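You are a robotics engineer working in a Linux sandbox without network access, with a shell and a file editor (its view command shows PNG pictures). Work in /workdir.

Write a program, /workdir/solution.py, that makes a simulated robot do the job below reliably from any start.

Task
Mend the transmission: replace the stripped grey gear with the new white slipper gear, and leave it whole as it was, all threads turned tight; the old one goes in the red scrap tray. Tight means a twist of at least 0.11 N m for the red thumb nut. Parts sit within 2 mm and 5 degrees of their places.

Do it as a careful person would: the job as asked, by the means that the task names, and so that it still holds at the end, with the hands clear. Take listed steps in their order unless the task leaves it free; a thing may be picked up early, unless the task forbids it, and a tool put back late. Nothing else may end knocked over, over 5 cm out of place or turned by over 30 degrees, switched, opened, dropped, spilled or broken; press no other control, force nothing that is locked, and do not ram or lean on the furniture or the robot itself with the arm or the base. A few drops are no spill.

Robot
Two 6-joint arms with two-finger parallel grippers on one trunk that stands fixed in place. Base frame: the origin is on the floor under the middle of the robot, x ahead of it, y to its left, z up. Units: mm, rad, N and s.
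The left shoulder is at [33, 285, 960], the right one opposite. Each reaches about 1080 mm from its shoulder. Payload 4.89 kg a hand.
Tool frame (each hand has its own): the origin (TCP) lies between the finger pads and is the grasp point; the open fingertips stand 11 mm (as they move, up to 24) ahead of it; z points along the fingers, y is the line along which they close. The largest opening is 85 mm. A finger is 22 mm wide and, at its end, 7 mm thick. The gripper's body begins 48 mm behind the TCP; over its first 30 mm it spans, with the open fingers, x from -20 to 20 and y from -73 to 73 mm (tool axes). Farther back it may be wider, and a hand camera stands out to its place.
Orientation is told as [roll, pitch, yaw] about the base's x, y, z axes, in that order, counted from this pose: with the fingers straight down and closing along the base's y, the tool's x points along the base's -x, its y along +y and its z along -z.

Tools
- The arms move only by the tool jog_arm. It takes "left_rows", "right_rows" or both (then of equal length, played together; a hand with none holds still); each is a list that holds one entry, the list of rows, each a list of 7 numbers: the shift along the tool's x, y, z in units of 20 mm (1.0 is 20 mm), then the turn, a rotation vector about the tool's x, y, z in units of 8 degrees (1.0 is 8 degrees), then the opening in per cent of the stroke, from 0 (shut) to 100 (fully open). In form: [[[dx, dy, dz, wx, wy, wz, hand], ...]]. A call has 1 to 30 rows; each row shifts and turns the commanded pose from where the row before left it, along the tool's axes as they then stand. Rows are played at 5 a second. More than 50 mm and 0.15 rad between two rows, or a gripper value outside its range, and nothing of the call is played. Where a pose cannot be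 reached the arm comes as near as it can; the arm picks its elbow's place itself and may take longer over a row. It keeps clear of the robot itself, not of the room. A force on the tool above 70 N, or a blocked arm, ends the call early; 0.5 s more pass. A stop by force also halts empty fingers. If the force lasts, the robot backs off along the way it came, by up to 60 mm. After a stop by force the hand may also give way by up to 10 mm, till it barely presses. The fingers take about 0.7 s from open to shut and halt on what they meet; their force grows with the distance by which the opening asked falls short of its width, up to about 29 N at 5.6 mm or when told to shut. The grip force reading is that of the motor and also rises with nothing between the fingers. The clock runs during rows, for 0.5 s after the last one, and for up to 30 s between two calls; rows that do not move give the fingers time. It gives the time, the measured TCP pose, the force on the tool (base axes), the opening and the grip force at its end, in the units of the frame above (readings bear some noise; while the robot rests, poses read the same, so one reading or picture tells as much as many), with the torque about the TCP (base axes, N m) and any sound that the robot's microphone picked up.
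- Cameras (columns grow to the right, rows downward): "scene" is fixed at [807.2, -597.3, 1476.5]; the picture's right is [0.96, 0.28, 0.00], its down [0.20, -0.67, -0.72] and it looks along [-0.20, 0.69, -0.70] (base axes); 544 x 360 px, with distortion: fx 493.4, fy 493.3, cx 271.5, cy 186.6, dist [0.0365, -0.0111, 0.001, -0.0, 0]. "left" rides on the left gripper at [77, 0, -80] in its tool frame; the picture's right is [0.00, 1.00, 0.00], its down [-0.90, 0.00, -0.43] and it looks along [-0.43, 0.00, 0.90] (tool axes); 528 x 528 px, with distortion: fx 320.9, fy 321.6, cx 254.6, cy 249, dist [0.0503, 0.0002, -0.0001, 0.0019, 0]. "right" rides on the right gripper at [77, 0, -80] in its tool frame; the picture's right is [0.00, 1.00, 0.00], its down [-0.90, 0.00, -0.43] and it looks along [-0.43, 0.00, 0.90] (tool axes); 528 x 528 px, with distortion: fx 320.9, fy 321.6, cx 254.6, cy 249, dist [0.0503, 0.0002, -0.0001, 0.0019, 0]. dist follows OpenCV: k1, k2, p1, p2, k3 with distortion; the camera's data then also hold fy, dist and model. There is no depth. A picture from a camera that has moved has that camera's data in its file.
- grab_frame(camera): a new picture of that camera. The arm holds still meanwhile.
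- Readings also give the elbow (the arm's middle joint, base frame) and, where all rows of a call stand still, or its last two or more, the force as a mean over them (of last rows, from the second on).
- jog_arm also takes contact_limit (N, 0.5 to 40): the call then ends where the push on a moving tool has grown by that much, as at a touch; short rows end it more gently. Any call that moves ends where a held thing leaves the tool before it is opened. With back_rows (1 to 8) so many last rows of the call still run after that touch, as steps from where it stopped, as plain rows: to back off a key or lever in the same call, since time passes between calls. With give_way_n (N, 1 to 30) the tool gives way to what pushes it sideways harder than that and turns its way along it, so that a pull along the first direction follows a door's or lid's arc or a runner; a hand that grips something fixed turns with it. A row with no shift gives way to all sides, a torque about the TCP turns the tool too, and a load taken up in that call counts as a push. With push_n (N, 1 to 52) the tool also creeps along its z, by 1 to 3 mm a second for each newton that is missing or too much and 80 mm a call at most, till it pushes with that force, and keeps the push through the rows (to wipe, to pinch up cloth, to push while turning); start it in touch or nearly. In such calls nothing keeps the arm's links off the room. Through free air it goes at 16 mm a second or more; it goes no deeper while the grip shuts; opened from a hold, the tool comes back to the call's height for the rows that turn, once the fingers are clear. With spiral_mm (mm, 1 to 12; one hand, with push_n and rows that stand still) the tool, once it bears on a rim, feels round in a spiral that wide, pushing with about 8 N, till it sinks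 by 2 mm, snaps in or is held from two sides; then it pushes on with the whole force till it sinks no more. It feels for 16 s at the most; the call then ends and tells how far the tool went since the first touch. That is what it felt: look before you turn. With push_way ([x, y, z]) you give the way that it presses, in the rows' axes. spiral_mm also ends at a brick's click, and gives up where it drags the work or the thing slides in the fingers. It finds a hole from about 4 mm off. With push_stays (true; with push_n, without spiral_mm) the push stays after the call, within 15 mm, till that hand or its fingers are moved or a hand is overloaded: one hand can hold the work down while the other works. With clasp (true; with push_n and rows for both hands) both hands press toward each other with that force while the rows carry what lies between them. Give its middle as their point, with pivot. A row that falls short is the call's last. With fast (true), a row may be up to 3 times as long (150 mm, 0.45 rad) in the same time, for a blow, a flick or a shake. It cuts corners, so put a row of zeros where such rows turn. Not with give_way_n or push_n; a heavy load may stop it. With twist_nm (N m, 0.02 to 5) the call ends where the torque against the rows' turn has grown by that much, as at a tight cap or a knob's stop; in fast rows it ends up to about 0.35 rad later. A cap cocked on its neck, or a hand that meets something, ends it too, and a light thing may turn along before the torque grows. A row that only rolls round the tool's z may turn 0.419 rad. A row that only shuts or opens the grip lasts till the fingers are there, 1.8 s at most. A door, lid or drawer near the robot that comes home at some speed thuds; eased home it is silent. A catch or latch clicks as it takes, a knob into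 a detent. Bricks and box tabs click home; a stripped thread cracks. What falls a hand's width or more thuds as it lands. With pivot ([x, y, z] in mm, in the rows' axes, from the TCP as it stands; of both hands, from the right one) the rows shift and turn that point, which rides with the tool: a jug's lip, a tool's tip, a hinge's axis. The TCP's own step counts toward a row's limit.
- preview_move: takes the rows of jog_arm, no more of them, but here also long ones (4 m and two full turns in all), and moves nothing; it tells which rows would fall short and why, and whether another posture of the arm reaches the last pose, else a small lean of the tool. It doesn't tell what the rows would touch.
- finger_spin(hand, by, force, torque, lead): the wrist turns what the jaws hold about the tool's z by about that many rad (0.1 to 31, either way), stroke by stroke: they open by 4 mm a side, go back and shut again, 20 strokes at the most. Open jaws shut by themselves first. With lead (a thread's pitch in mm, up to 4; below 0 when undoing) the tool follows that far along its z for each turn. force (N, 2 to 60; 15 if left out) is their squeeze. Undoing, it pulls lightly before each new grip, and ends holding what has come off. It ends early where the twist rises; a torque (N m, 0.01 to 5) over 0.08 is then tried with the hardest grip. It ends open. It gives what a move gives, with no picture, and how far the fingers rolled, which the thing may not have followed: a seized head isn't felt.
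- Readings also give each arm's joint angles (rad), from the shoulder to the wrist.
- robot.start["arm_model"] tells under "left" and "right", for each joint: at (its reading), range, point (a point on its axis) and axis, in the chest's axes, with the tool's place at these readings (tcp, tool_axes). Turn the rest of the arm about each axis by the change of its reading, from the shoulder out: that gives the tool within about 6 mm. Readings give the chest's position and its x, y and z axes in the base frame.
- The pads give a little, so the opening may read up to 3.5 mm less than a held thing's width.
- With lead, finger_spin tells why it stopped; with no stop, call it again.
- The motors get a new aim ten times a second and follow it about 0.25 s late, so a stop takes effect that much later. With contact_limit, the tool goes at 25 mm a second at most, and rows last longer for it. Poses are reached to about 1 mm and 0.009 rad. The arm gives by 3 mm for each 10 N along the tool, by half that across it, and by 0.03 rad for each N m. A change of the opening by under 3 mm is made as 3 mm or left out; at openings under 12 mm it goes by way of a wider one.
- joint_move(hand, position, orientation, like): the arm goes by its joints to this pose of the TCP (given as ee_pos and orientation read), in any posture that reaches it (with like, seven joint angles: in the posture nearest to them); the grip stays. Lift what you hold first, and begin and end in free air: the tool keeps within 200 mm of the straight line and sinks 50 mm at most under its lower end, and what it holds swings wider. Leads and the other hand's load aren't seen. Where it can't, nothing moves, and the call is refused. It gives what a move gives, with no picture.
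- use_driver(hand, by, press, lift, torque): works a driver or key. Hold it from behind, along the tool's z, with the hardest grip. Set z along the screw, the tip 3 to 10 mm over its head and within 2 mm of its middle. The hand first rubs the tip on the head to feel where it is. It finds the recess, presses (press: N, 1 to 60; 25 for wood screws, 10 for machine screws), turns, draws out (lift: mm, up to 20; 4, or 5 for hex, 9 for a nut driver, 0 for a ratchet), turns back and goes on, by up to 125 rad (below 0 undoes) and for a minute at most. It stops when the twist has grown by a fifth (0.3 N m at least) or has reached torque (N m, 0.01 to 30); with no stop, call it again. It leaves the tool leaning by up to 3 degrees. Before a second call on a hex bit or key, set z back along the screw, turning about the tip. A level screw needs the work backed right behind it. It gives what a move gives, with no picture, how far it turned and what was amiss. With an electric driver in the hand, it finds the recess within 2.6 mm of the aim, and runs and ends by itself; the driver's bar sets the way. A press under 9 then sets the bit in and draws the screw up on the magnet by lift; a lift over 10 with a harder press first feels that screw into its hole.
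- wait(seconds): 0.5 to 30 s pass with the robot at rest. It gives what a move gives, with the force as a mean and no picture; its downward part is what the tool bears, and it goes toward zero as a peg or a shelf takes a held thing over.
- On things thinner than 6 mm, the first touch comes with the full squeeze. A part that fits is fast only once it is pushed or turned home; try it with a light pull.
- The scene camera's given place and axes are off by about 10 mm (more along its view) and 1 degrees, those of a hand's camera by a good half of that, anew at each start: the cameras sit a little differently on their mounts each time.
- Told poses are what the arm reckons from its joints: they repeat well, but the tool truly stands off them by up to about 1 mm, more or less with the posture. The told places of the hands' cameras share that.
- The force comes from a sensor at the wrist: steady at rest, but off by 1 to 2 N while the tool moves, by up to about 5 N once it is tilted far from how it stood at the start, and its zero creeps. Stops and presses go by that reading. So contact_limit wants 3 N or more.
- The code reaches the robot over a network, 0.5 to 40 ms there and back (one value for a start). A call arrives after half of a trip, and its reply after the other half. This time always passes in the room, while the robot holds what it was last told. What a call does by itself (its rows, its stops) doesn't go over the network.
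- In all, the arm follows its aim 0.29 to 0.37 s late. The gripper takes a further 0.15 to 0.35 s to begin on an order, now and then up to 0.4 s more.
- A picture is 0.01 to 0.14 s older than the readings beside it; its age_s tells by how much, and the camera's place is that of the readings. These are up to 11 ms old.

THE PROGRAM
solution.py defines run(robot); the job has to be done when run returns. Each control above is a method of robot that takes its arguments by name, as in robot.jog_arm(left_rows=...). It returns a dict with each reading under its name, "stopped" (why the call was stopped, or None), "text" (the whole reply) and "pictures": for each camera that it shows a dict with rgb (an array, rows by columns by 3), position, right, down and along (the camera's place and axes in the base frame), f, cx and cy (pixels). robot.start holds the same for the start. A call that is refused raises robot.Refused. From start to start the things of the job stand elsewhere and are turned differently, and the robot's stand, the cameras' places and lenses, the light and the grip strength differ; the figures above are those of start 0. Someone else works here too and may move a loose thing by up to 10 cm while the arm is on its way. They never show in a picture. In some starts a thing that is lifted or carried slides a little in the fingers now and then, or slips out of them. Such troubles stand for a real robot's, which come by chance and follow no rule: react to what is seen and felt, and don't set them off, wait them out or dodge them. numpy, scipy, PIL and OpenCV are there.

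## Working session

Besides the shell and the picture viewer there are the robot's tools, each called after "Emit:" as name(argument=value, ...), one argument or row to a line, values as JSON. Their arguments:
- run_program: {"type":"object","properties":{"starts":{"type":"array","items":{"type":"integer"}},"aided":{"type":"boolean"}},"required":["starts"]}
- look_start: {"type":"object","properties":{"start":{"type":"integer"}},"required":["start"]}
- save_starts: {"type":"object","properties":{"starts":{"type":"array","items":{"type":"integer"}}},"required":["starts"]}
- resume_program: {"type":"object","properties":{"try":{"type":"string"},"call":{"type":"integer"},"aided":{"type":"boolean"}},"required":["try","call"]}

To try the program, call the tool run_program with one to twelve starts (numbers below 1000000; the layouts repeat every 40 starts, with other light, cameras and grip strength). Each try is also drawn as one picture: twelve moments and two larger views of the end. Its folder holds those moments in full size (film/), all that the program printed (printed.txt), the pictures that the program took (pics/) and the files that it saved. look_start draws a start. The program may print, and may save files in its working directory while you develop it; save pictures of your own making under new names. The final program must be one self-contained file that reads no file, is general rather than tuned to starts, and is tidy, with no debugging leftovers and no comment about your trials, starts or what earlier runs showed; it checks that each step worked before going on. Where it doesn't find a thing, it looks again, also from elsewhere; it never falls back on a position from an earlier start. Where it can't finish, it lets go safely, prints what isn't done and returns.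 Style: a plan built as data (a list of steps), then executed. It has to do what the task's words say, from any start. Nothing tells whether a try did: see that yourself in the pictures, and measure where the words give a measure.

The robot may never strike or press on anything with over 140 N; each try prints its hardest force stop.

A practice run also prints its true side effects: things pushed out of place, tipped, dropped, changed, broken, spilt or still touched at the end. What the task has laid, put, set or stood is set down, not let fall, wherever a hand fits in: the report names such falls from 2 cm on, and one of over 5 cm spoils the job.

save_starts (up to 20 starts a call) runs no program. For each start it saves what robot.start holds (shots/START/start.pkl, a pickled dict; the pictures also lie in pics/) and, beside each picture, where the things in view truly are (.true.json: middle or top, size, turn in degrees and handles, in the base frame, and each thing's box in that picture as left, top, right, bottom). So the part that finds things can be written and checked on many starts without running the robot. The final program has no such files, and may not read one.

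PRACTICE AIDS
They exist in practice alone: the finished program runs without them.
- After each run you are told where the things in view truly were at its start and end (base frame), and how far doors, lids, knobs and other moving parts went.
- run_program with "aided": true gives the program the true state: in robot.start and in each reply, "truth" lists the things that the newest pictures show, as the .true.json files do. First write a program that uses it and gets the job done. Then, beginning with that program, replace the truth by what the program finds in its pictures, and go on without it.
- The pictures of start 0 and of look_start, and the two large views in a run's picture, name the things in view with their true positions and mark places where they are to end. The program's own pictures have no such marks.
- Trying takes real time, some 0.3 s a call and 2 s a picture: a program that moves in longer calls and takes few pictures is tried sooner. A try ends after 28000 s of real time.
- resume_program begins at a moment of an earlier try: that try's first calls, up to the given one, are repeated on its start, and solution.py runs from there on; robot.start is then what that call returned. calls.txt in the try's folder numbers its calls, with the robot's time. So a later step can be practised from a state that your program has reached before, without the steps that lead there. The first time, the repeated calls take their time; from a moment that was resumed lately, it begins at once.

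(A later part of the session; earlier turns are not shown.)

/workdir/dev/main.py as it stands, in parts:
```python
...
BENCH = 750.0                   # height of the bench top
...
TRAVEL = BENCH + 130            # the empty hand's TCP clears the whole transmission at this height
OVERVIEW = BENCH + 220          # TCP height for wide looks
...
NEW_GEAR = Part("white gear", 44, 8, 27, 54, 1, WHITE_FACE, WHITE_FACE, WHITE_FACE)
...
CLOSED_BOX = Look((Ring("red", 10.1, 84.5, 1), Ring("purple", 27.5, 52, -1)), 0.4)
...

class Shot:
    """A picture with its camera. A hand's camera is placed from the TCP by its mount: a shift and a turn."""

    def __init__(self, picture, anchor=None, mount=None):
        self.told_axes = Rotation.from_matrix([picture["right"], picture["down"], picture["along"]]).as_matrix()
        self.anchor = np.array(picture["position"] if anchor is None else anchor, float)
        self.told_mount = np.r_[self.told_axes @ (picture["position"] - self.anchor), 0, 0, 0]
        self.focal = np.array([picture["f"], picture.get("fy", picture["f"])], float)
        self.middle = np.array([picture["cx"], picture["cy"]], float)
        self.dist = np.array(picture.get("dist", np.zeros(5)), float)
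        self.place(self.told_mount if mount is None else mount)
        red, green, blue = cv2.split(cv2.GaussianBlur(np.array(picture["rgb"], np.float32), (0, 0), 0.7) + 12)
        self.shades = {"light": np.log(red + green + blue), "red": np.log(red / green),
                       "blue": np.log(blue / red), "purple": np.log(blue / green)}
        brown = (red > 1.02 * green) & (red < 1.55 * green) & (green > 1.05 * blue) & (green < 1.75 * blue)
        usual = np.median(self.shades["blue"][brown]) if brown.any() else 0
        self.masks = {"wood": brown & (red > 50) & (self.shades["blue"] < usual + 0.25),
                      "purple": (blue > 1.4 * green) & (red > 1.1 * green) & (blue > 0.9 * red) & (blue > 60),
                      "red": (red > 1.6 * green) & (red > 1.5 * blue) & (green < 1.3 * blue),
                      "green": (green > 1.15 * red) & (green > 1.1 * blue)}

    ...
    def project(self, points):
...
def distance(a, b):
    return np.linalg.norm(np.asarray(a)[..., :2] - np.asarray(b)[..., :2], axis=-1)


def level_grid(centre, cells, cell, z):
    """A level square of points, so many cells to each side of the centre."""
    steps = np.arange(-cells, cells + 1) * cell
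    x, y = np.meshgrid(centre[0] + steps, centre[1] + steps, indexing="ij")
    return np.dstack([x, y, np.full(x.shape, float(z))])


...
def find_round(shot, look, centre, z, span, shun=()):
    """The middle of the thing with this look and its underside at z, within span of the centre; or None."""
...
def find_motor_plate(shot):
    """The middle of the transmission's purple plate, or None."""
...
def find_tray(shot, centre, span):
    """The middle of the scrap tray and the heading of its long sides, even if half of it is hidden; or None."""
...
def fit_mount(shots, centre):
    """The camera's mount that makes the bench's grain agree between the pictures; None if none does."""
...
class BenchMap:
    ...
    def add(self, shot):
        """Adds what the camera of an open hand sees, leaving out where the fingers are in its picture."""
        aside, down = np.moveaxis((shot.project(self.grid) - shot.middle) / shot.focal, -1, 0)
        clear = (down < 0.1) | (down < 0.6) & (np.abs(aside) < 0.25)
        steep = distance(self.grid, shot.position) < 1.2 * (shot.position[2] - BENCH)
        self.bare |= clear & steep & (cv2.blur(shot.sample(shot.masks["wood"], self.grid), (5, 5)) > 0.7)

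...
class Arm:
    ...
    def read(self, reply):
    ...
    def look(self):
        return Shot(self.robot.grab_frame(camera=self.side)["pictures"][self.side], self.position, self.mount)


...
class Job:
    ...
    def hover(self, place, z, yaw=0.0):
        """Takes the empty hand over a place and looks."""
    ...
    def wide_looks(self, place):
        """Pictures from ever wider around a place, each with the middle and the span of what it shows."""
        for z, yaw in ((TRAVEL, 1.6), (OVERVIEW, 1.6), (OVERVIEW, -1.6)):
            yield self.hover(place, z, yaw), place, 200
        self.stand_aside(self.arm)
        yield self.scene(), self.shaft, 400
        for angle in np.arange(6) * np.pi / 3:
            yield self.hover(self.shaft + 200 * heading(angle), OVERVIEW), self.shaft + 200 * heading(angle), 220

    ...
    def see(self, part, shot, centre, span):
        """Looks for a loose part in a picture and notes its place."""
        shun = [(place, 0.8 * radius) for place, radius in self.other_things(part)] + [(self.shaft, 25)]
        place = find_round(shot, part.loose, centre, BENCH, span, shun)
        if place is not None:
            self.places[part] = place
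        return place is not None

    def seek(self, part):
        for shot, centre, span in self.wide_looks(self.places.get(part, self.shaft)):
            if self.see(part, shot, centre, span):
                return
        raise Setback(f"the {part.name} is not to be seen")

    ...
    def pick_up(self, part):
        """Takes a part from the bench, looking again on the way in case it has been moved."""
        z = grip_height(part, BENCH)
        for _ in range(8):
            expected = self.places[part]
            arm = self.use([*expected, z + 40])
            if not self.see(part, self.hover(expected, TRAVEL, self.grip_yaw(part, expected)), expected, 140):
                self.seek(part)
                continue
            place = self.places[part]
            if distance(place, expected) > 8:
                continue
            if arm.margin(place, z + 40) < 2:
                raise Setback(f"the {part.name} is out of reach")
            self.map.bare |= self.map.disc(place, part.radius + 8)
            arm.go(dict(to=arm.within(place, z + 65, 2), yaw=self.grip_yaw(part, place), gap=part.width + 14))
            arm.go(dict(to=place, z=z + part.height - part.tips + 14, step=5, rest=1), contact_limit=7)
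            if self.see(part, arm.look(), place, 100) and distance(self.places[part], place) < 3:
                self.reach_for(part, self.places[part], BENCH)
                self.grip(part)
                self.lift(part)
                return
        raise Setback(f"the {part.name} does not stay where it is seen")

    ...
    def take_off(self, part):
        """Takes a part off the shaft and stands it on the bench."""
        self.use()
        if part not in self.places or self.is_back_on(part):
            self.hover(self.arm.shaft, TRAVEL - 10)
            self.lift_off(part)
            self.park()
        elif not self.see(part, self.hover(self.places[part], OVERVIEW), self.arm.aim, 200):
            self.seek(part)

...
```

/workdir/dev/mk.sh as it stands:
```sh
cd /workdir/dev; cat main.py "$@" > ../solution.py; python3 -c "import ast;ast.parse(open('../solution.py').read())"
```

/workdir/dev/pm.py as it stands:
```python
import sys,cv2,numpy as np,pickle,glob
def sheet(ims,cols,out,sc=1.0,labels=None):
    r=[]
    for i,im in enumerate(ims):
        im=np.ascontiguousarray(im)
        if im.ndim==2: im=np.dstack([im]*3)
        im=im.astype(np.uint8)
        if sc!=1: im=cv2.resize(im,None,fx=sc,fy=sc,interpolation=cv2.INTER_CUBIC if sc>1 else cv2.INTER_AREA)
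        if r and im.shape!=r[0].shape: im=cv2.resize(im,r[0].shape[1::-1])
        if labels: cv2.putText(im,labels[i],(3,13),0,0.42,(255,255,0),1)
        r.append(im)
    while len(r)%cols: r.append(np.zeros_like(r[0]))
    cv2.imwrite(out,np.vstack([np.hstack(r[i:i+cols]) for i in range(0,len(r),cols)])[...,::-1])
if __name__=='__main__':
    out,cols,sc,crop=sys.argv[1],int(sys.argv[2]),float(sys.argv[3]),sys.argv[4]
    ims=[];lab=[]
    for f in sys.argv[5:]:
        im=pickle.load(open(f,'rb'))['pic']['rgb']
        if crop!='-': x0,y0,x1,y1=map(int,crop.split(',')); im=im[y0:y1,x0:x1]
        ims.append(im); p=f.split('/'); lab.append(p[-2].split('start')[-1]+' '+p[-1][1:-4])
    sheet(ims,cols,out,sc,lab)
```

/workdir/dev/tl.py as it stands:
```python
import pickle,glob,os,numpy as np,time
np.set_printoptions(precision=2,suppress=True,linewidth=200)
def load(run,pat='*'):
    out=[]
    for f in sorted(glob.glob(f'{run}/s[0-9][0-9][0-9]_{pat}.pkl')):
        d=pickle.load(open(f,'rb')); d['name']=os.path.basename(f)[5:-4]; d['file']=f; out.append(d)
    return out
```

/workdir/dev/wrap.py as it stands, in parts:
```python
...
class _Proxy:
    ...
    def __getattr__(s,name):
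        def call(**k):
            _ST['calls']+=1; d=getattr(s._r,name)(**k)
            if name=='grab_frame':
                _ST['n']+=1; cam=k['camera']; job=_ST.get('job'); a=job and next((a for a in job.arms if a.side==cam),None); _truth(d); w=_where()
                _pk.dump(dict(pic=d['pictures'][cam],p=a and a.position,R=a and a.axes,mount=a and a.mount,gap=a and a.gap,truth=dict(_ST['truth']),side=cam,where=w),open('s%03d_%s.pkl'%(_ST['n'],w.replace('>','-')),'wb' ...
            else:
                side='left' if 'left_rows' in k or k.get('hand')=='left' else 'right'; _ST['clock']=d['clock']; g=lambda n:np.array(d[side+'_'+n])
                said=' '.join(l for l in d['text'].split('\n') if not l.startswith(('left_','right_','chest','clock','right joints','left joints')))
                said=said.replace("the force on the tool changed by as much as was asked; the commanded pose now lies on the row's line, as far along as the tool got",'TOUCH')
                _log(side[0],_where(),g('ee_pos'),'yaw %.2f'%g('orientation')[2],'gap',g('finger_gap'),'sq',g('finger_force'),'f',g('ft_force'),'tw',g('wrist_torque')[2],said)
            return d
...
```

```bash
cd /workdir; for s in 49 60; do echo == $s; grep -B8 -A22 SETBACK runs/015_start$s/log.txt | grep -v "None score" | cut -c1-190; done; grep "BORNE" runs/015*/log.txt | sed 's/runs.015_//;s/.log.txt:.*BORNE//' | tr '\n' ' '; grep -h -m1 ">grip " runs/015*/log.txt | sed 's/.*sq \([0-9.]*\).*/\1/' | tr '\n' ' '
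```

```text
== 49
[121.2 #65] r take_off>lift_off>unscrew>turn_nut>regrip_nut>grip [686.7 -20.5 855. ] yaw -2.47 gap 20.5 sq 28.9 f [ 0.6 -0.5 -0.3] tw -0.02 
[124.8 #66] r take_off>lift_off>unscrew>turn_nut [686.7 -20.7 856.2] yaw -3.04 gap 20.5 sq 29.3 f [-0.4 -0.7  0.3] tw -0.02 
[126.0 #67] r take_off>lift_off>unscrew>nut_is_fast [686.9 -20.9 858.4] yaw -3.04 gap 20.5 sq 28.6 f [-0.4  0.  -0.2] tw -0.03 
[127.2 #68] r take_off>lift_off>unscrew>nut_is_fast [686.8 -20.7 861.4] yaw -3.04 gap 20.5 sq 28.5 f [ 0.2 -0.1 -0.6] tw -0.02 
[128.6 #69] r take_off>lift_off>lift [686.9 -20.8 868.2] yaw -3.04 gap 20.5 sq 29.2 f [ 0.  -0.4 -0.6] tw -0.05 
[130.6 #70] r take_off>park [686.8 -20.8 867.9] yaw 0.61 gap 20.5 sq 29.2 f [-0.1 -0.7 -0.3] tw -0.01 
[131.9 #71] r take_off>park [ 669.3 -136.3  867.8] yaw 0.61 gap 0.0 sq 23.3 f [ 0.3 -0.2 -0.4] tw -0.03 heard: thud stopped in row 3 (right hand): the held thing left the tool; the commanded
[133.2 #72] r take_off>park>settle [ 669.4 -136.2  867.8] yaw 0.61 gap 0.0 sq 23.6 f [ 0.4 -0.1 -0.7] tw -0.04 
[133.2 #72] SETBACK the thumb nut slipped out
[134.6 #73] r recover [ 669.4 -136.2  867.8] yaw 0.61 gap 11.9 sq 0.0 f [ 0.3 -0.3 -0.5] tw -0.04 
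[135.4 #74] r recover>rise [ 669.3 -136.2  880.2] yaw 0.61 gap 11.9 sq 0.0 f [ 0.6 -0.3 -0.8] tw -0.02 
[136.4 #75] r take_off>hover [ 669.3 -136.2  880.3] yaw 0.00 gap 11.9 sq 0.1 f [-0.2 -0.7 -0.5] tw -0.03 
[137.8 #76] r take_off>hover [ 669.2 -136.7  970. ] yaw 0.00 gap 85.3 sq 0.0 f [-0.1 -0.3 -0.4] tw -0.01 
[137.8 #77]       TRUE nut [672.0, -125.0, 755.0] yaw -71.0 tilt 0
[137.8 #77]   pic 13 take_off>hover>look
[139.4 #78] r take_off>seek>wide_looks>hover [ 669.5 -136.7  969.5] yaw 1.60 gap 85.3 sq 0.1 f [ 0.1 -0.3  0.2] tw -0.03 
[140.8 #79] r take_off>seek>wide_looks>hover [ 669.1 -136.4  879.2] yaw 1.60 gap 85.3 sq 0.0 f [ 0.  -0.2 -0.2] tw -0.01 
[140.8 #80]   pic 14 take_off>seek>wide_looks>hover>look
[140.8 #80]       find thumb nut.loose [ 672.4 -125.1] score 0.99/0.70 span 200
[144.6 #81] r take_off>hover [686.4 -21.1 870.1] yaw 0.00 gap 85.3 sq 0.1 f [ 0.   0.4 -0.5] tw -0.01 
[144.6 #82]   pic 15 take_off>hover>look
[146.2 #83] r take_off>lift_off>reach_for [686.4 -21.1 870.2] yaw 0.00 gap 28.1 sq 0.0 f [ 0.1  0.1 -0.5] tw -0.01 
[148.2 #84] r take_off>lift_off>reach_for [686.3 -21.  838. ] yaw 0.00 gap 28.1 sq 0.0 f [ 0.1 -0.3 -0.1] tw -0.03 
[149.4 #85] r take_off>lift_off>grip [686.3 -21.  837.9] yaw 0.00 gap 13.5 sq 28.1 f [ 0.1 -0.3  0. ] tw -0.02 
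[151.0 #86] r take_off>lift_off>lift [686. -21. 868.] yaw 0.00 gap 13.5 sq 28.5 f [0.1 0.3 0. ] tw -0.04 
[152.7 #87] r take_off>park [573.9  12.7 867.7] yaw -0.60 gap 13.5 sq 28.8 f [-0.2 -0.7  0. ] tw -0.01 
[153.9 #88] r take_off>park>set_down [574.4  12.  804.4] yaw -0.60 gap 13.5 sq 28.6 f [ 0.6 -0.4 -0.3] tw -0.02 
[156.3 #89] r take_off>park>set_down [574.2  12.1 776.1] yaw -0.60 gap 13.5 sq 28.3 f [ 0.7 -0.4  0.5] tw -0.01 stopped in row 10 (right hand): TOUCH
[158.2 #90] r take_off>park>set_down>let_go [574.   12.5 811.2] yaw -0.60 gap 27.5 sq 0.0 f [ 0.  -0.1 -0.2] tw -0.03 
[160.2 #91] r take_off>park>hover [573.9  12.5 811.4] yaw -0.60 gap 84.8 sq 0.1 f [ 0.  -0.1 -0.2] tw -0.04 
== 60
[120.0 #62] l take_off>lift_off>unscrew>turn_nut>regrip_nut>grip [821.    0.3 855.5] yaw 3.08 gap 20.3 sq 41.9 f [ 0.7 -1.6 -0.3] tw -0.01 
[123.8 #63] l take_off>lift_off>unscrew>turn_nut [820.8   0.4 856.2] yaw 2.50 gap 20.3 sq 41.6 f [-0.3 -1.  -1. ] tw 0.0 
[125.0 #64] l take_off>lift_off>unscrew>nut_is_fast [820.8   0.4 858. ] yaw 2.50 gap 20.3 sq 41.8 f [-2.4 -1.6 -1. ] tw 0.0 
[126.2 #65] l take_off>lift_off>unscrew>nut_is_fast [821.    0.3 861.2] yaw 2.50 gap 20.3 sq 41.2 f [-0.4  0.1 -1.2] tw 0.0 
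[127.7 #66] l take_off>lift_off>lift [820.7   0.2 867.4] yaw 2.50 gap 20.3 sq 41.1 f [-0.5  0.6 -1.4] tw -0.01 
[129.5 #67] l take_off>park [820.8   1.2 867.6] yaw 0.41 gap 20.3 sq 42.2 f [ 0.2  0.2 -0.8] tw 0.0 
[130.8 #68] l take_off>park [853.7 111.5 867.9] yaw 0.41 gap 0.0 sq 30.5 f [-0.1  0.9 -1.3] tw 0.01 heard: thud stopped in row 3 (left hand): the held thing left the tool; the commanded pose
[132.1 #69] r take_off>park>settle [ 449.8 -449.4 1080.2] yaw 0.00 gap 85.1 sq 0.1 f [-0.2  0.1  0.3] tw 0.01 
[132.1 #69] SETBACK the thumb nut slipped out
[133.6 #70] l recover [853.7 111.1 868. ] yaw 0.41 gap 12.0 sq 0.1 f [-0.2  1.2 -1. ] tw 0.01 
[134.4 #71] l recover>rise [853.6 111.2 879.5] yaw 0.41 gap 12.0 sq 0.1 f [ 0.   0.7 -0.7] tw 0.0 
[136.2 #72] l take_off>hover [853.5 111.1 970. ] yaw 0.00 gap 85.1 sq 0.1 f [-0.2  0.3 -1.2] tw 0.0 
[136.2 #73]       TRUE nut [853.0, 107.0, 755.0] yaw -82.0 tilt 0
[136.2 #73]   pic 13 take_off>hover>look
[136.2 #73]       find thumb nut.loose [853.3 107.3] score 0.98/0.70 span 200
[138.3 #74] l take_off>hover [820.3   0.4 870.6] yaw 0.00 gap 85.1 sq 0.0 f [-0.9  0.5 -0.3] tw 0.01 
[138.3 #75]   pic 14 take_off>hover>look
[140.0 #76] l take_off>lift_off>reach_for [820.3   0.5 870.7] yaw 0.00 gap 27.5 sq 0.0 f [-0.5  0.8 -0.1] tw 0.01 
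[142.0 #77] l take_off>lift_off>reach_for [820.4   0.5 837.9] yaw 0.00 gap 27.5 sq 0.0 f [-0.1  0.8 -0.4] tw 0.01 
[143.2 #78] l take_off>lift_off>grip [820.4   0.5 837.9] yaw 0.00 gap 13.6 sq 42.0 f [-0.2  0.3 -0.1] tw 0.0 
[144.8 #79] l take_off>lift_off>lift [820.4   0.6 868.3] yaw 0.00 gap 13.6 sq 41.4 f [ 0.   0.9 -0.8] tw 0.01 
[147.7 #80] l take_off>park [761.2 -98.9 868.8] yaw 1.40 gap 13.6 sq 42.4 f [ 0.5  0.3 -1.2] tw 0.01 
[148.9 #81] l take_off>park>set_down [761.  -99.1 804.5] yaw 1.39 gap 13.6 sq 41.7 f [-0.1  0.1 -0.4] tw 0.01 
[151.4 #82] l take_off>park>set_down [760.9 -99.3 776.1] yaw 1.39 gap 13.6 sq 41.9 f [-0.7  0.4  0.3] tw 0.02 stopped in row 10 (left hand): TOUCH
[153.2 #83] l take_off>park>set_down>let_go [760.9 -99.3 810.7] yaw 1.40 gap 27.5 sq 0.1 f [ 0.2  0.6 -1.3] tw 0.0 
[155.1 #84] l take_off>park>hover [760.9 -99.3 810.7] yaw 1.40 gap 85.1 sq 0.1 f [ 0.   0.8 -1. ] tw -0.01 
[155.1 #85]       TRUE spring [761.0, -100.0, 756.0] yaw -10.0 tilt 0
[155.1 #85]   pic 15 take_off>park>hover>look
[155.1 #85]       find spring.loose [ 760.5 -100. ] score 0.99/0.70 span 15
[156.3 #86] l take_off>hover>rise [760.7 -99.  879.7] yaw 1.40 gap 85.1 sq 0.1 f [ 0.1  0.8 -0.8] tw 0.0 
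[159.5 #87] l take_off>hover [820.6   1.  869.8] yaw -0.00 gap 85.1 sq 0.0 f [-0.5  0.5 -0.1] tw 0.01 
start43 0.150 start47 0.220 start49 0.150 start51 0.220 start52 0.190 start54 0.150 start55 0.160 start56 0.160 start57 0.210 start59 0.210 start60 0.250 32.5 38.4 28.9 36.5 31.0 27.6 33.2 28.6 35.8 41.0 42.0 
```

```bash
cd /workdir; head -30 runs/015_start50/log.txt | cut -c1-170; python3 dev/pm.py /tmp/a.png 3 0.8 - runs/015_start50/s00[1-6]*.pkl
```

```text
[  0.0 #0]       TRUE new [627.0, -81.0, 754.0] yaw 159.0 tilt 0
[  0.0 #0]       TRUE plate [651.0, 85.0, 807.0] yaw -45.0 tilt 0
[  0.0 #0]       TRUE spring [651.0, 85.0, 818.0] yaw -45.0 tilt 0
[  0.0 #0]       TRUE nut [651.0, 85.0, 829.0] yaw -45.0 tilt 0
[  0.0 #0]       TRUE cover [651.0, 85.0, 815.0] yaw -45.0 tilt 0
[  0.0 #0]       TRUE old [651.0, 85.0, 798.0] yaw -45.0 tilt 0
[  0.0 #0]       TRUE tray [481.0, 141.0, 761.0] yaw -45.0 tilt 0
[  2.9 #1] r survey>use>stand_aside [ 449.5 -450.4 1080.5] yaw 0.00 gap 85.2 sq 0.1 f [ 0.  -0.1 -0.3] tw -0.01 
[  6.3 #2] l survey>use [706.8  46.4 970. ] yaw -0.00 gap 85.2 sq 0.0 f [ 0.2 -0.1  0.6] tw 0.0 
[  8.2 #3] l survey>use>calibrate [706.8  46.4 970. ] yaw -0.00 gap 85.2 sq 0.1 f [0.3 0.2 0.4] tw 0.02 
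[  8.2 #4]   pic 1 survey>use>calibrate>look
[  8.2 #4]       find box [641.4  84.1] score 0.82/0.40 span 80
[ 11.6 #5] l survey>use>calibrate [606.7 153.7 969.8] yaw 1.60 gap 85.2 sq 0.1 f [0.2 0.3 0.3] tw -0.01 
[ 11.6 #6]   pic 2 survey>use>calibrate>look
[ 11.6 #6]       find box [649.4  74.7] score 0.53/0.40 span 80
[ 13.0 #7] l survey>use>calibrate [649.5  73.8 880.2] yaw 1.60 gap 85.2 sq 0.0 f [0.  0.4 0.8] tw -0.01 
[ 13.0 #8]   pic 3 survey>use>calibrate>look
[ 18.9 #9] l survey>use>calibrate [614.9   3.9 969.6] yaw -1.60 gap 85.2 sq 0.1 f [-0.3  0.   0.2] tw 0.0 
[ 18.9 #10]   pic 4 survey>use>calibrate>look
[ 18.9 #10]       find box [649.7  93.5] score 0.66/0.40 span 80
[ 20.3 #11] l survey>use>calibrate [650.2  93.2 879.8] yaw -1.60 gap 85.2 sq 0.0 f [-0.3 -0.6  0.8] tw 0.0 
[ 20.3 #12]   pic 5 survey>use>calibrate>look
[ 21.9 #13] l survey>use>calibrate [650.2  93.1 879.9] yaw 0.00 gap 85.2 sq 0.2 f [-0.4  0.1  0.3] tw 0.0 
[ 21.9 #14]   pic 6 survey>use>calibrate>look
[ 21.9 #14]       mount None
[ 21.9 #14] SETBACK the hand's camera could not be calibrated
[ 23.1 #15] l recover [650.2  93.1 879.9] yaw 0.00 gap 85.2 sq 0.1 f [-0.2  0.   0.1] tw 0.0 
[ 23.9 #16] l recover>rise [650.3  93.1 879.9] yaw 0.00 gap 85.2 sq 0.0 f [-0.4 -0.1  0.1] tw 0.01 
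[ 25.3 #17] r survey>use>stand_aside [ 449.9 -450.4 1080.3] yaw 0.00 gap 85.2 sq 0.0 f [ 0.1  0.  -0.4] tw -0.01 
[ 26.7 #18] l survey>use [707.   45.8 969.8] yaw 0.00 gap 85.2 sq 0.1 f [-0.6  0.2  0.3] tw 0.0 
```

View /tmp/a.png

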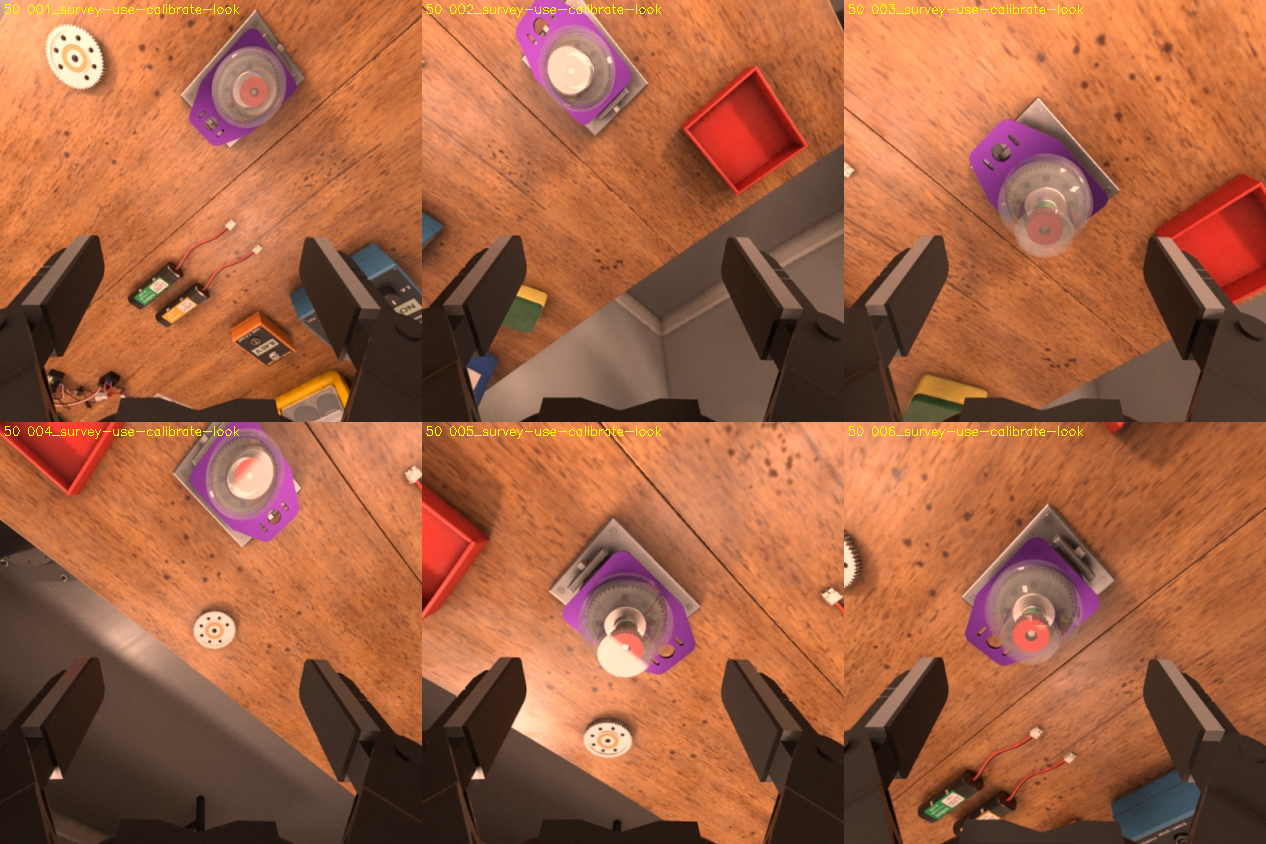

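```bash
cd /workdir; cat > dev/t17.py <<'E'
import sys; sys.path.insert(0,'/workdir/dev')
from main import *
from tl import *
for run in sorted(glob.glob('/workdir/runs/01[45]*')):
    seen=set(); out=run.split('/')[-1]
    for d in load(run,'*'):
        if d['side'] in seen or not('inspect' in d['name'] or 'scene' in d['name'] or 'start50' in run): continue
        seen.add(d['side'])
        im=d['pic']['rgb'].astype(float)+12
        s=Shot(d['pic'],d['p'],d['mount'])
        c=np.array(load(run,'*')[0]['truth']['nut'][0][:2])
        g=level_grid(c,30,5,BENCH); px=s.project(g).reshape(-1,2); ok=(px>0).all(1)&(px[:,0]<im.shape[1]-1)&(px[:,1]<(280 if d['side']!='scene' else 359))
        v=im[px[ok,1].astype(int),px[ok,0].astype(int)]
        out+='  %s r/g %.2f g/b %.2f L %3.0f w%.2f'%(d['side'][0],np.median(v[:,0]/v[:,1]),np.median(v[:,1]/v[:,2]),np.median(v[:,1]),s.masks['wood'][px[ok,1].astype(int),px[ok,0].astype(int)].mean())
    print(out)
R=[]
for i in range(40):
    st=pickle.load(open(f'/workdir/shots/{i}/start.pkl','rb'))
    for k,p in st['pictures'].items():
        im=cv2.GaussianBlur(p['rgb'].astype(np.float32),(0,0),1)+12; r,g,b=cv2.split(im)
        m=(r>1.05*g)&(r<1.9*g)&(g>1.1*b)&(g>60)
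        if m.mean()>0.1: R.append((np.median((r/g)[m]),np.median((g/b)[m]),np.median(g[m])))
R=np.array(R); print(len(R),np.percentile(R,[0,5,25,50,75,95,100],axis=0))
E
python3 dev/t17.py
```

```text
014_start40  r r/g 1.24 g/b 1.27 L 158 w0.56  s r/g 1.28 g/b 1.39 L 136 w0.74
014_start41  l r/g 1.17 g/b 1.18 L 114 w0.76  s r/g 1.24 g/b 1.24 L 136 w0.78  r r/g 1.19 g/b 1.18 L 131 w0.73
014_start48  l r/g 1.34 g/b 1.24 L 119 w0.59  s r/g 1.23 g/b 1.14 L 157 w0.64  r r/g 1.26 g/b 1.16 L 137 w0.53
014_start53  l r/g 1.27 g/b 1.26 L 128 w0.79  s r/g 1.29 g/b 1.35 L 113 w0.81
015_start43  r r/g 1.30 g/b 1.30 L 109 w0.58  s r/g 1.11 g/b 1.04 L 179 w0.45
015_start47  r r/g 1.22 g/b 1.29 L 141 w0.77  s r/g 1.29 g/b 1.43 L 147 w0.86
015_start49  r r/g 1.21 g/b 1.29 L 165 w0.80  s r/g 1.23 g/b 1.29 L 163 w0.74
015_start50  l r/g 1.64 g/b 1.51 L 134 w0.11
015_start51  r r/g 1.22 g/b 1.26 L 140 w0.79  s r/g 1.10 g/b 1.05 L 176 w0.48
015_start52  r r/g 1.21 g/b 1.21 L 114 w0.77  s r/g 1.22 g/b 1.27 L 145 w0.80
015_start54  l r/g 1.19 g/b 1.17 L 127 w0.55  s r/g 1.15 g/b 1.19 L 138 w0.58  r r/g 1.22 g/b 1.14 L 112 w0.51
015_start55  l r/g 1.30 g/b 1.38 L 148 w0.67  s r/g 1.30 g/b 1.40 L 156 w0.79  r r/g 1.28 g/b 1.35 L 129 w0.66
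015_start56  r r/g 1.20 g/b 1.25 L 120 w0.75  s r/g 1.15 g/b 1.11 L 161 w0.68
015_start57  l r/g 1.13 g/b 1.26 L 133 w0.79  s r/g 1.26 g/b 1.39 L 141 w0.83  r r/g 1.27 g/b 1.32 L 128 w0.72
015_start59  l r/g 1.24 g/b 1.33 L 149 w0.60  s r/g 1.28 g/b 1.37 L 172 w0.73  r r/g 1.30 g/b 1.32 L 164 w0.57
015_start60  l r/g 1.25 g/b 1.26 L 132 w0.73  s r/g 1.28 g/b 1.35 L 148 w0.79  r r/g 1.29 g/b 1.29 L 111 w0.68
120 [[  1.1    1.2  123.29]
 [  1.16   1.22 137.95]
 [  1.2    1.28 148.19]
 [  1.23   1.33 158.41]
 [  1.27   1.38 171.77]
 [  1.32   1.43 188.36]
 [  1.39   1.5  226.51]]
```

Emit:
save_starts(
  starts=[50,101,102,103,104,105,106,107,108,109,110,111,112,113,114,115,116,117,118,119],
)

```text
shots/50: start.pkl, pics/000_scene.true.json, pics/000_right.true.json, pics/000_left.true.json
shots/101: start.pkl, pics/000_scene.true.json, pics/000_right.true.json, pics/000_left.true.json
shots/102: start.pkl, pics/000_scene.true.json, pics/000_right.true.json, pics/000_left.true.json
shots/103: start.pkl, pics/000_scene.true.json, pics/000_right.true.json, pics/000_left.true.json
shots/104: start.pkl, pics/000_scene.true.json, pics/000_right.true.json, pics/000_left.true.json
shots/105: start.pkl, pics/000_scene.true.json, pics/000_right.true.json, pics/000_left.true.json
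shots/106: start.pkl, pics/000_scene.true.json, pics/000_right.true.json, pics/000_left.true.json
shots/107: start.pkl, pics/000_scene.true.json, pics/000_right.true.json, pics/000_left.true.json
shots/108: start.pkl, pics/000_scene.true.json, pics/000_right.true.json, pics/000_left.true.json
shots/109: start.pkl, pics/000_scene.true.json, pics/000_right.true.json, pics/000_left.true.json
shots/110: start.pkl, pics/000_scene.true.json, pics/000_right.true.json, pics/000_left.true.json
shots/111: start.pkl, pics/000_scene.true.json, pics/000_right.true.json, pics/000_left.true.json
shots/112: start.pkl, pics/000_scene.true.json, pics/000_right.true.json, pics/000_left.true.json
shots/113: start.pkl, pics/000_scene.true.json, pics/000_right.true.json, pics/000_left.true.json
shots/114: start.pkl, pics/000_scene.true.json, pics/000_right.true.json, pics/000_left.true.json
shots/115: start.pkl, pics/000_scene.true.json, pics/000_right.true.json, pics/000_left.true.json
shots/116: start.pkl, pics/000_scene.true.json, pics/000_right.true.json, pics/000_left.true.json
shots/117: start.pkl, pics/000_scene.true.json, pics/000_right.true.json, pics/000_left.true.json
shots/118: start.pkl, pics/000_scene.true.json, pics/000_right.true.json, pics/000_left.true.json
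shots/119: start.pkl, pics/000_scene.true.json, pics/000_right.true.json, pics/000_left.true.json
```

Emit:
save_starts(
  starts=[120,121,122,123,124,125,126,127,128,129,130,131,132,133,134,135,136,137,138,139],
)

```text
shots/120: start.pkl, pics/000_scene.true.json, pics/000_right.true.json, pics/000_left.true.json
shots/121: start.pkl, pics/000_scene.true.json, pics/000_right.true.json, pics/000_left.true.json
shots/122: start.pkl, pics/000_scene.true.json, pics/000_right.true.json, pics/000_left.true.json
shots/123: start.pkl, pics/000_scene.true.json, pics/000_right.true.json, pics/000_left.true.json
shots/124: start.pkl, pics/000_scene.true.json, pics/000_right.true.json, pics/000_left.true.json
shots/125: start.pkl, pics/000_scene.true.json, pics/000_right.true.json, pics/000_left.true.json
shots/126: start.pkl, pics/000_scene.true.json, pics/000_right.true.json, pics/000_left.true.json
shots/127: start.pkl, pics/000_scene.true.json, pics/000_right.true.json, pics/000_left.true.json
shots/128: start.pkl, pics/000_scene.true.json, pics/000_right.true.json, pics/000_left.true.json
shots/129: start.pkl, pics/000_scene.true.json, pics/000_right.true.json, pics/000_left.true.json
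shots/130: start.pkl, pics/000_scene.true.json, pics/000_right.true.json, pics/000_left.true.json
shots/131: start.pkl, pics/000_scene.true.json, pics/000_right.true.json, pics/000_left.true.json
shots/132: start.pkl, pics/000_scene.true.json, pics/000_right.true.json, pics/000_left.true.json
shots/133: start.pkl, pics/000_scene.true.json, pics/000_right.true.json, pics/000_left.true.json
shots/134: start.pkl, pics/000_scene.true.json, pics/000_right.true.json, pics/000_left.true.json
shots/135: start.pkl, pics/000_scene.true.json, pics/000_right.true.json, pics/000_left.true.json
shots/136: start.pkl, pics/000_scene.true.json, pics/000_right.true.json, pics/000_left.true.json
shots/137: start.pkl, pics/000_scene.true.json, pics/000_right.true.json, pics/000_left.true.json
shots/138: start.pkl, pics/000_scene.true.json, pics/000_right.true.json, pics/000_left.true.json
shots/139: start.pkl, pics/000_scene.true.json, pics/000_right.true.json, pics/000_left.true.json
```

Emit:
save_starts(
  starts=[140,141,142,143,144,145,146,147,148,149,150,151,152,153,154,155,156,157,158,159],
)

```text
shots/140: start.pkl, pics/000_scene.true.json, pics/000_right.true.json, pics/000_left.true.json
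shots/141: start.pkl, pics/000_scene.true.json, pics/000_right.true.json, pics/000_left.true.json
shots/142: start.pkl, pics/000_scene.true.json, pics/000_right.true.json, pics/000_left.true.json
shots/143: start.pkl, pics/000_scene.true.json, pics/000_right.true.json, pics/000_left.true.json
shots/144: start.pkl, pics/000_scene.true.json, pics/000_right.true.json, pics/000_left.true.json
shots/145: start.pkl, pics/000_scene.true.json, pics/000_right.true.json, pics/000_left.true.json
shots/146: start.pkl, pics/000_scene.true.json, pics/000_right.true.json, pics/000_left.true.json
shots/147: start.pkl, pics/000_scene.true.json, pics/000_right.true.json, pics/000_left.true.json
shots/148: start.pkl, pics/000_scene.true.json, pics/000_right.true.json, pics/000_left.true.json
shots/149: start.pkl, pics/000_scene.true.json, pics/000_right.true.json, pics/000_left.true.json
shots/150: start.pkl, pics/000_scene.true.json, pics/000_right.true.json, pics/000_left.true.json
shots/151: start.pkl, pics/000_scene.true.json, pics/000_right.true.json, pics/000_left.true.json
shots/152: start.pkl, pics/000_scene.true.json, pics/000_right.true.json, pics/000_left.true.json
shots/153: start.pkl, pics/000_scene.true.json, pics/000_right.true.json, pics/000_left.true.json
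shots/154: start.pkl, pics/000_scene.true.json, pics/000_right.true.json, pics/000_left.true.json
shots/155: start.pkl, pics/000_scene.true.json, pics/000_right.true.json, pics/000_left.true.json
shots/156: start.pkl, pics/000_scene.true.json, pics/000_right.true.json, pics/000_left.true.json
shots/157: start.pkl, pics/000_scene.true.json, pics/000_right.true.json, pics/000_left.true.json
shots/158: start.pkl, pics/000_scene.true.json, pics/000_right.true.json, pics/000_left.true.json
shots/159: start.pkl, pics/000_scene.true.json, pics/000_right.true.json, pics/000_left.true.json
```

```bash
cd /workdir; cat > dev/t18.py <<'E'
import sys; sys.path.insert(0,'/workdir/dev')
from main import *
from tl import *
from pm import sheet
R=[];ims=[]
for i in sorted(int(x) for x in os.listdir('/workdir/shots')):
    st=pickle.load(open(f'/workdir/shots/{i}/start.pkl','rb'))
    for k,p in st['pictures'].items():
        im=cv2.GaussianBlur(p['rgb'].astype(np.float32),(0,0),1)+12; r,g,b=cv2.split(im)
        m=(r>1.05*g)&(r<1.9*g)&(g>1.1*b)&(g>60)
        R.append((np.median((r/g)[m]),np.median((g/b)[m]),np.median(g[m]),m.mean())); ims.append((p['rgb'],f'{i}{k[0]} %.2f %.2f %.0f'%R[-1][:3]))
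R=np.array(R); print(len(R)); print(np.percentile(R,[0,1,5,25,50,75,95,99,100],axis=0))
idx=[]
for c in range(3):
    o=np.argsort(R[:,c]); idx+=list(o[:3])+list(o[-3:])
idx+=[j for j,(im,l) in enumerate(ims) if l.startswith('50')]
sheet([cv2.resize(ims[j][0],(230,200),interpolation=cv2.INTER_AREA) for j in idx],6,'/tmp/a.png',1,[ims[j][1] for j in idx])
E
python3 dev/t18.py
```

```text
300
[[  1.1    1.18  99.     0.15]
 [  1.13   1.2  121.12   0.2 ]
 [  1.17   1.23 131.48   0.22]
 [  1.21   1.29 146.42   0.27]
 [  1.24   1.33 158.69   0.34]
 [  1.27   1.37 172.88   0.4 ]
 [  1.32   1.43 188.02   0.48]
 [  1.35   1.47 200.24   0.51]
 [  1.39   1.51 226.51   0.72]]
```

View /tmp/a.png

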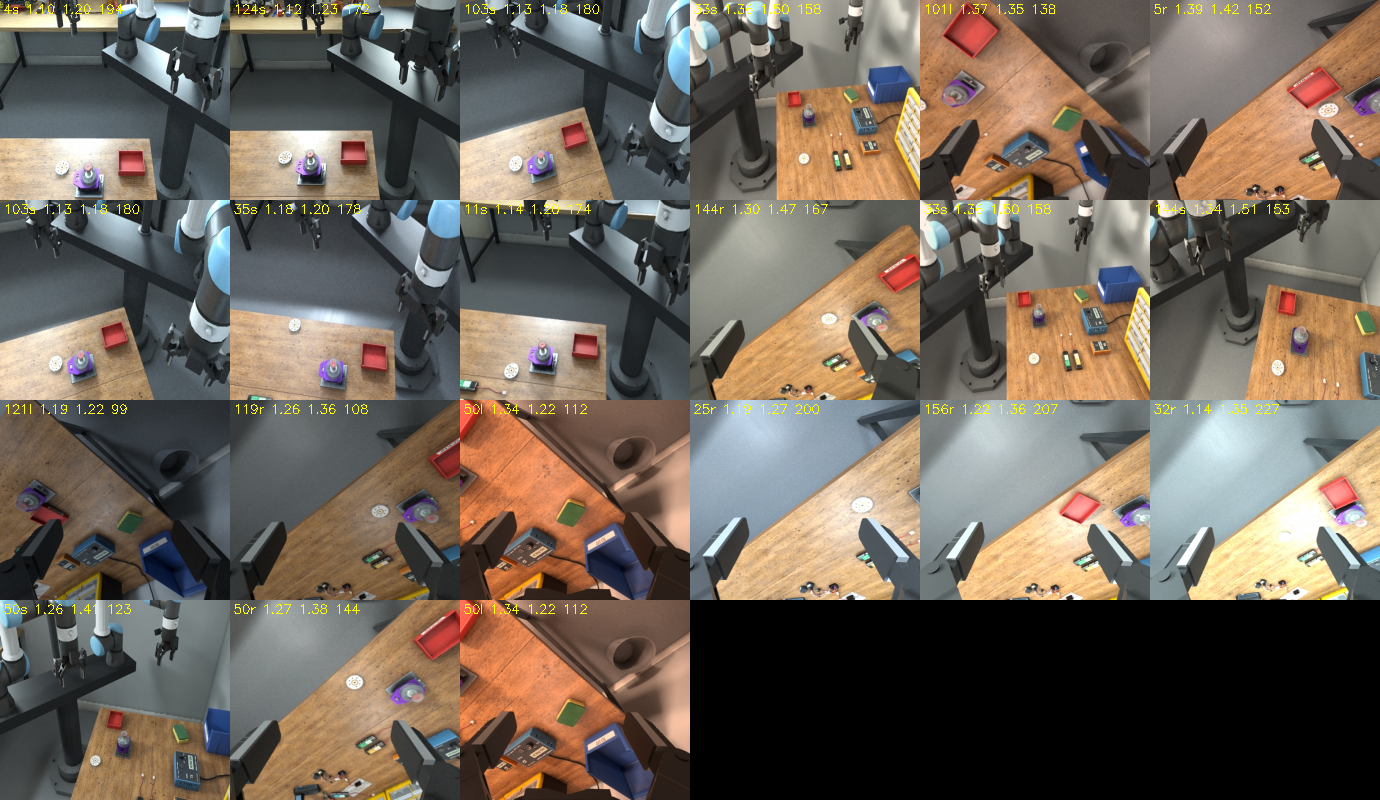

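```bash
cd /workdir; cat > dev/t18.py <<'E'
import sys; sys.path.insert(0,'/workdir/dev')
from main import *
from tl import *
from pm import sheet
def cast(rgb):
    r,g,b=cv2.split(cv2.resize(rgb.astype(np.float32),None,fx=.25,fy=.25,interpolation=cv2.INTER_AREA)+1)
    ok=(g>25)&(np.maximum(r,b)<245)
    H=np.histogram2d(np.log(r/g)[ok],np.log(g/b)[ok],160,[[-.8,.8]]*2)[0]
    H=cv2.GaussianBlur(H,(0,0),3); H2=cv2.GaussianBlur(H,(0,0),4)
    S=H[:-25,:-32]*H2[25:,32:]
    i,j=np.unravel_index(S.argmax(),S.shape)
    return -.8+(i+.5)*.01,-.8+(j+.5)*.01
if __name__=='__main__':
  R=[];ims=[]
  for i in sorted(int(x) for x in os.listdir('/workdir/shots')):
    st=pickle.load(open(f'/workdir/shots/{i}/start.pkl','rb'))
    for k,p in st['pictures'].items():
        R.append((*cast(p['rgb']),np.median(p['rgb'][...,1]),(p['rgb'].min(2)>250).mean())); ims.append((p['rgb'],f'{i}{k[0]} %.2f %.2f %.0f %.2f'%R[-1]))
  R=np.array(R); print(len(R)); print(np.percentile(R,[0,1,5,25,50,75,95,99,100],axis=0))
  idx=[]
  for c in range(3):
    o=np.argsort(R[:,c]); idx+=list(o[:3])+list(o[-3:])
  sheet([cv2.resize(ims[j][0],(230,200),interpolation=cv2.INTER_AREA) for j in idx],6,'/tmp/a.png',1,[ims[j][1] for j in idx])
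  for run in sorted(glob.glob('/workdir/runs/015*'))[:5]:
    for side in ('left','right'):
        c=np.array([cast(d['pic']['rgb']) for d in load(run) if d['side']==side])
        if len(c): print(run[-2:],side,cast(pickle.load(open(run+'/s001_survey-use-calibrate-look.pkl','rb'))['pic']['rgb']),c.min(0),np.median(c,0),c.max(0))
E
python3 dev/t18.py
```

```text
300
[[ -0.15  -0.1   61.     0.  ]
 [ -0.14  -0.09  71.99   0.  ]
 [ -0.1   -0.08  84.9    0.  ]
 [ -0.07  -0.04 102.     0.  ]
 [ -0.05  -0.01 118.     0.  ]
 [ -0.03   0.02 135.     0.  ]
 [  0.03   0.04 155.05   0.01]
 [  0.06   0.07 170.02   0.02]
 [  0.27   0.17 194.     0.03]]
43 right (np.float64(0.0050000000000000044), np.float64(0.025000000000000022)) [-0.02  0.01] [0.01 0.03] [0.06 0.07]
47 right (np.float64(-0.05500000000000005), np.float64(-0.0050000000000000044)) [-0.07 -0.03] [-0.04  0.01] [-0.03  0.02]
49 right (np.float64(-0.05500000000000005), np.float64(0.0050000000000000044)) [-0.07 -0.03] [-0.04  0.02] [0.03 0.07]
50 left (np.float64(0.32499999999999996), np.float64(0.22499999999999987)) [0.27 0.18] [0.31 0.22] [0.32 0.22]
51 right (np.float64(-0.04500000000000004), np.float64(-0.025000000000000022)) [-0.07 -0.05] [-0.04 -0.03] [-0.02 -0.02]
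```

View /tmp/a.png

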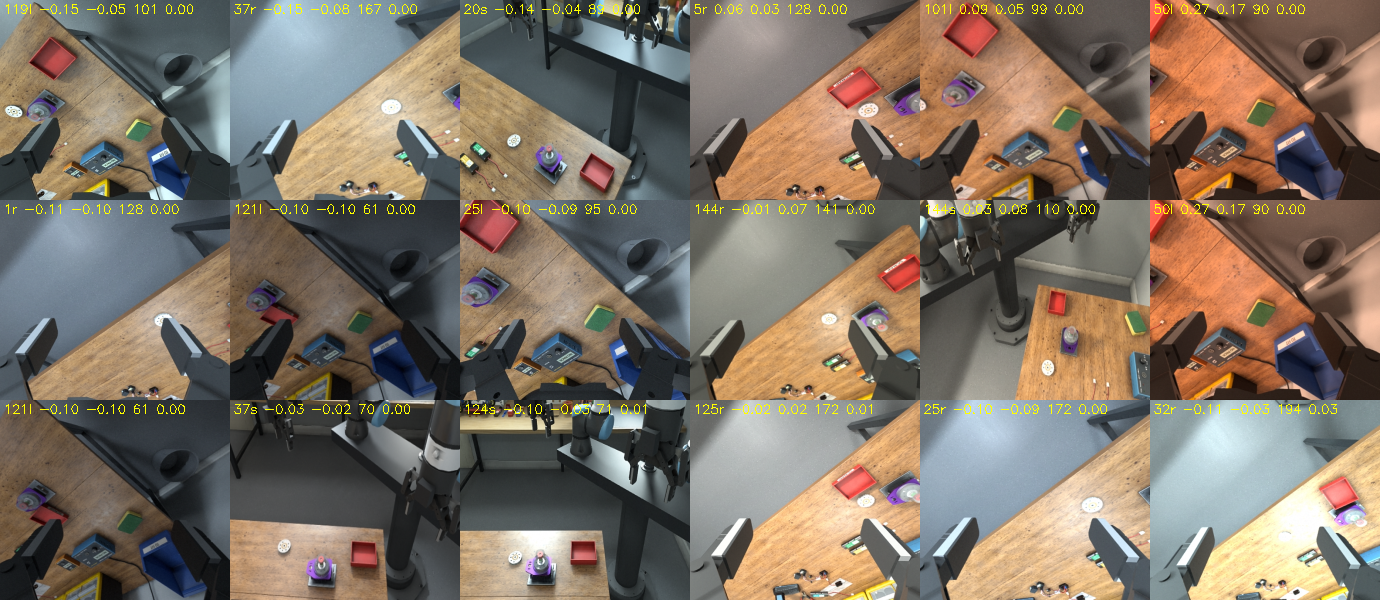

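```bash
cd /workdir; python3 - <<'E'
p='dev/main.py'; s=open(p).read()
def rep(a,b):
    global s
    assert s.count(a)==1,(s.count(a),a); s=s.replace(a,b)
rep('''class Shot:
''','''def balanced(rgb):
    """The picture without its colour cast and evenly exposed, going by its grey things and the wooden bench."""
    rgb = np.array(rgb, np.float32)
    red, green, blue = cv2.split(cv2.resize(rgb, None, fx=0.25, fy=0.25, interpolation=cv2.INTER_AREA) + 1)
    usable = (green > 20) & (np.maximum(red, blue) < 245)
    tints = np.log([(red / green)[usable], (green / blue)[usable]])
    counts, edges, _ = np.histogram2d(*tints, 160, [[-0.8, 0.8]] * 2)
    grey, wood = cv2.GaussianBlur(counts, (0, 0), 3)[:-25, :-32], cv2.GaussianBlur(counts, (0, 0), 5)[25:, 32:]
    cast = edges[list(np.unravel_index((grey * wood).argmax(), grey.shape))]
    bench = green[usable][distance(tints.T, cast + [0.25, 0.32]) < 0.12]
    if len(bench) < 100:
        return rgb
    return rgb * np.float32(np.exp([-cast[0] - 0.03, 0, cast[1]]) * np.clip(130 / np.median(bench), 0.8, 2.0))


class Shot:
''')
rep('''cv2.GaussianBlur(np.array(picture["rgb"], np.float32), (0, 0), 0.7) + 12''','''cv2.GaussianBlur(balanced(picture["rgb"]), (0, 0), 0.7) + 12''')
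rep('''        elif not self.see(part, self.hover(self.places[part], OVERVIEW), self.arm.aim, 200):
            self.seek(part)''','''        else:
            self.seek(part)''')
rep('''((TRAVEL, 1.6), (OVERVIEW, 1.6), (OVERVIEW, -1.6))''','''((TRAVEL, 0.0), (TRAVEL, 1.6), (OVERVIEW, 1.6), (OVERVIEW, -1.6))''')
open(p,'w').write(s)
p='dev/wrap.py'; s=open(p).read()
rep('''side='left' if 'left_rows' in k or k.get('hand')=='left' else 'right';''','''side='left' if 'left_rows' in k or k.get('hand')=='left' else 'right' if name!='wait' else _ST['job'].arm.side;''')
open(p,'w').write(s)
E
cat > dev/t19.py <<'E'
import sys; sys.path.insert(0,'/workdir/dev')
from main import *
from tl import *
import main
sh=[Shot(d['pic'],d['p']) for d in load('/workdir/runs/015_start50')[:6]]
m=fit_mount(sh,np.array([651,85.])); print(m-sh[0].told_mount, [find_round(s,CLOSED_BOX,np.array([651,85.]),BENCH,60) for s in sh])
import json
bad=0
for i in sorted(int(x) for x in os.listdir('/workdir/shots')):
    st=pickle.load(open(f'/workdir/shots/{i}/start.pkl','rb'))
    T={}
    for k in ('scene','left','right'):
        for t in json.load(open(f'/workdir/shots/{i}/pics/000_{k}.true.json')):
            if 'centre' in t: T[t['name']]=np.array(t['centre'][:2])
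    c=T['red thumb nut']; out=[]
    for k,p in st['pictures'].items():
        q=find_motor_plate(Shot(p)); out.append((k[0],None if q is None else int(distance(q,c))))
    s=Shot(st['pictures']['scene']); t=find_tray(s,c,300); g=find_round(s,NEW_GEAR.loose,c,BENCH,350,[(c,25)])
    et=None if t is None else int(distance(t[0],T['red scrap tray'])); eg=None if g is None else int(distance(g,T['white slipper gear']))
    if any(o[1] and o[1]>75 for o in out) or out[0][1] is None or et is None or et>45 or eg is None or eg>45: print(i,out,et,eg)
E
python3 dev/t19.py; sh dev/mk.sh wrap.py
```

```text
[1.66 6.75 3.51 0.01 0.   0.01] [array([649.89,  84.29]), array([648.3 ,  84.59]), array([649.83,  83.45]), array([648.16,  84.53]), array([651.16,  88.51]), array([649.13,  84.74])]Traceback (most recent call last):
  File "/workdir/dev/t19.py", line 15, in <module>
    c=T['red thumb nut']; out=[]
      ~^^^^^^^^^^^^^^^^^
KeyError: 'red thumb nut'
```

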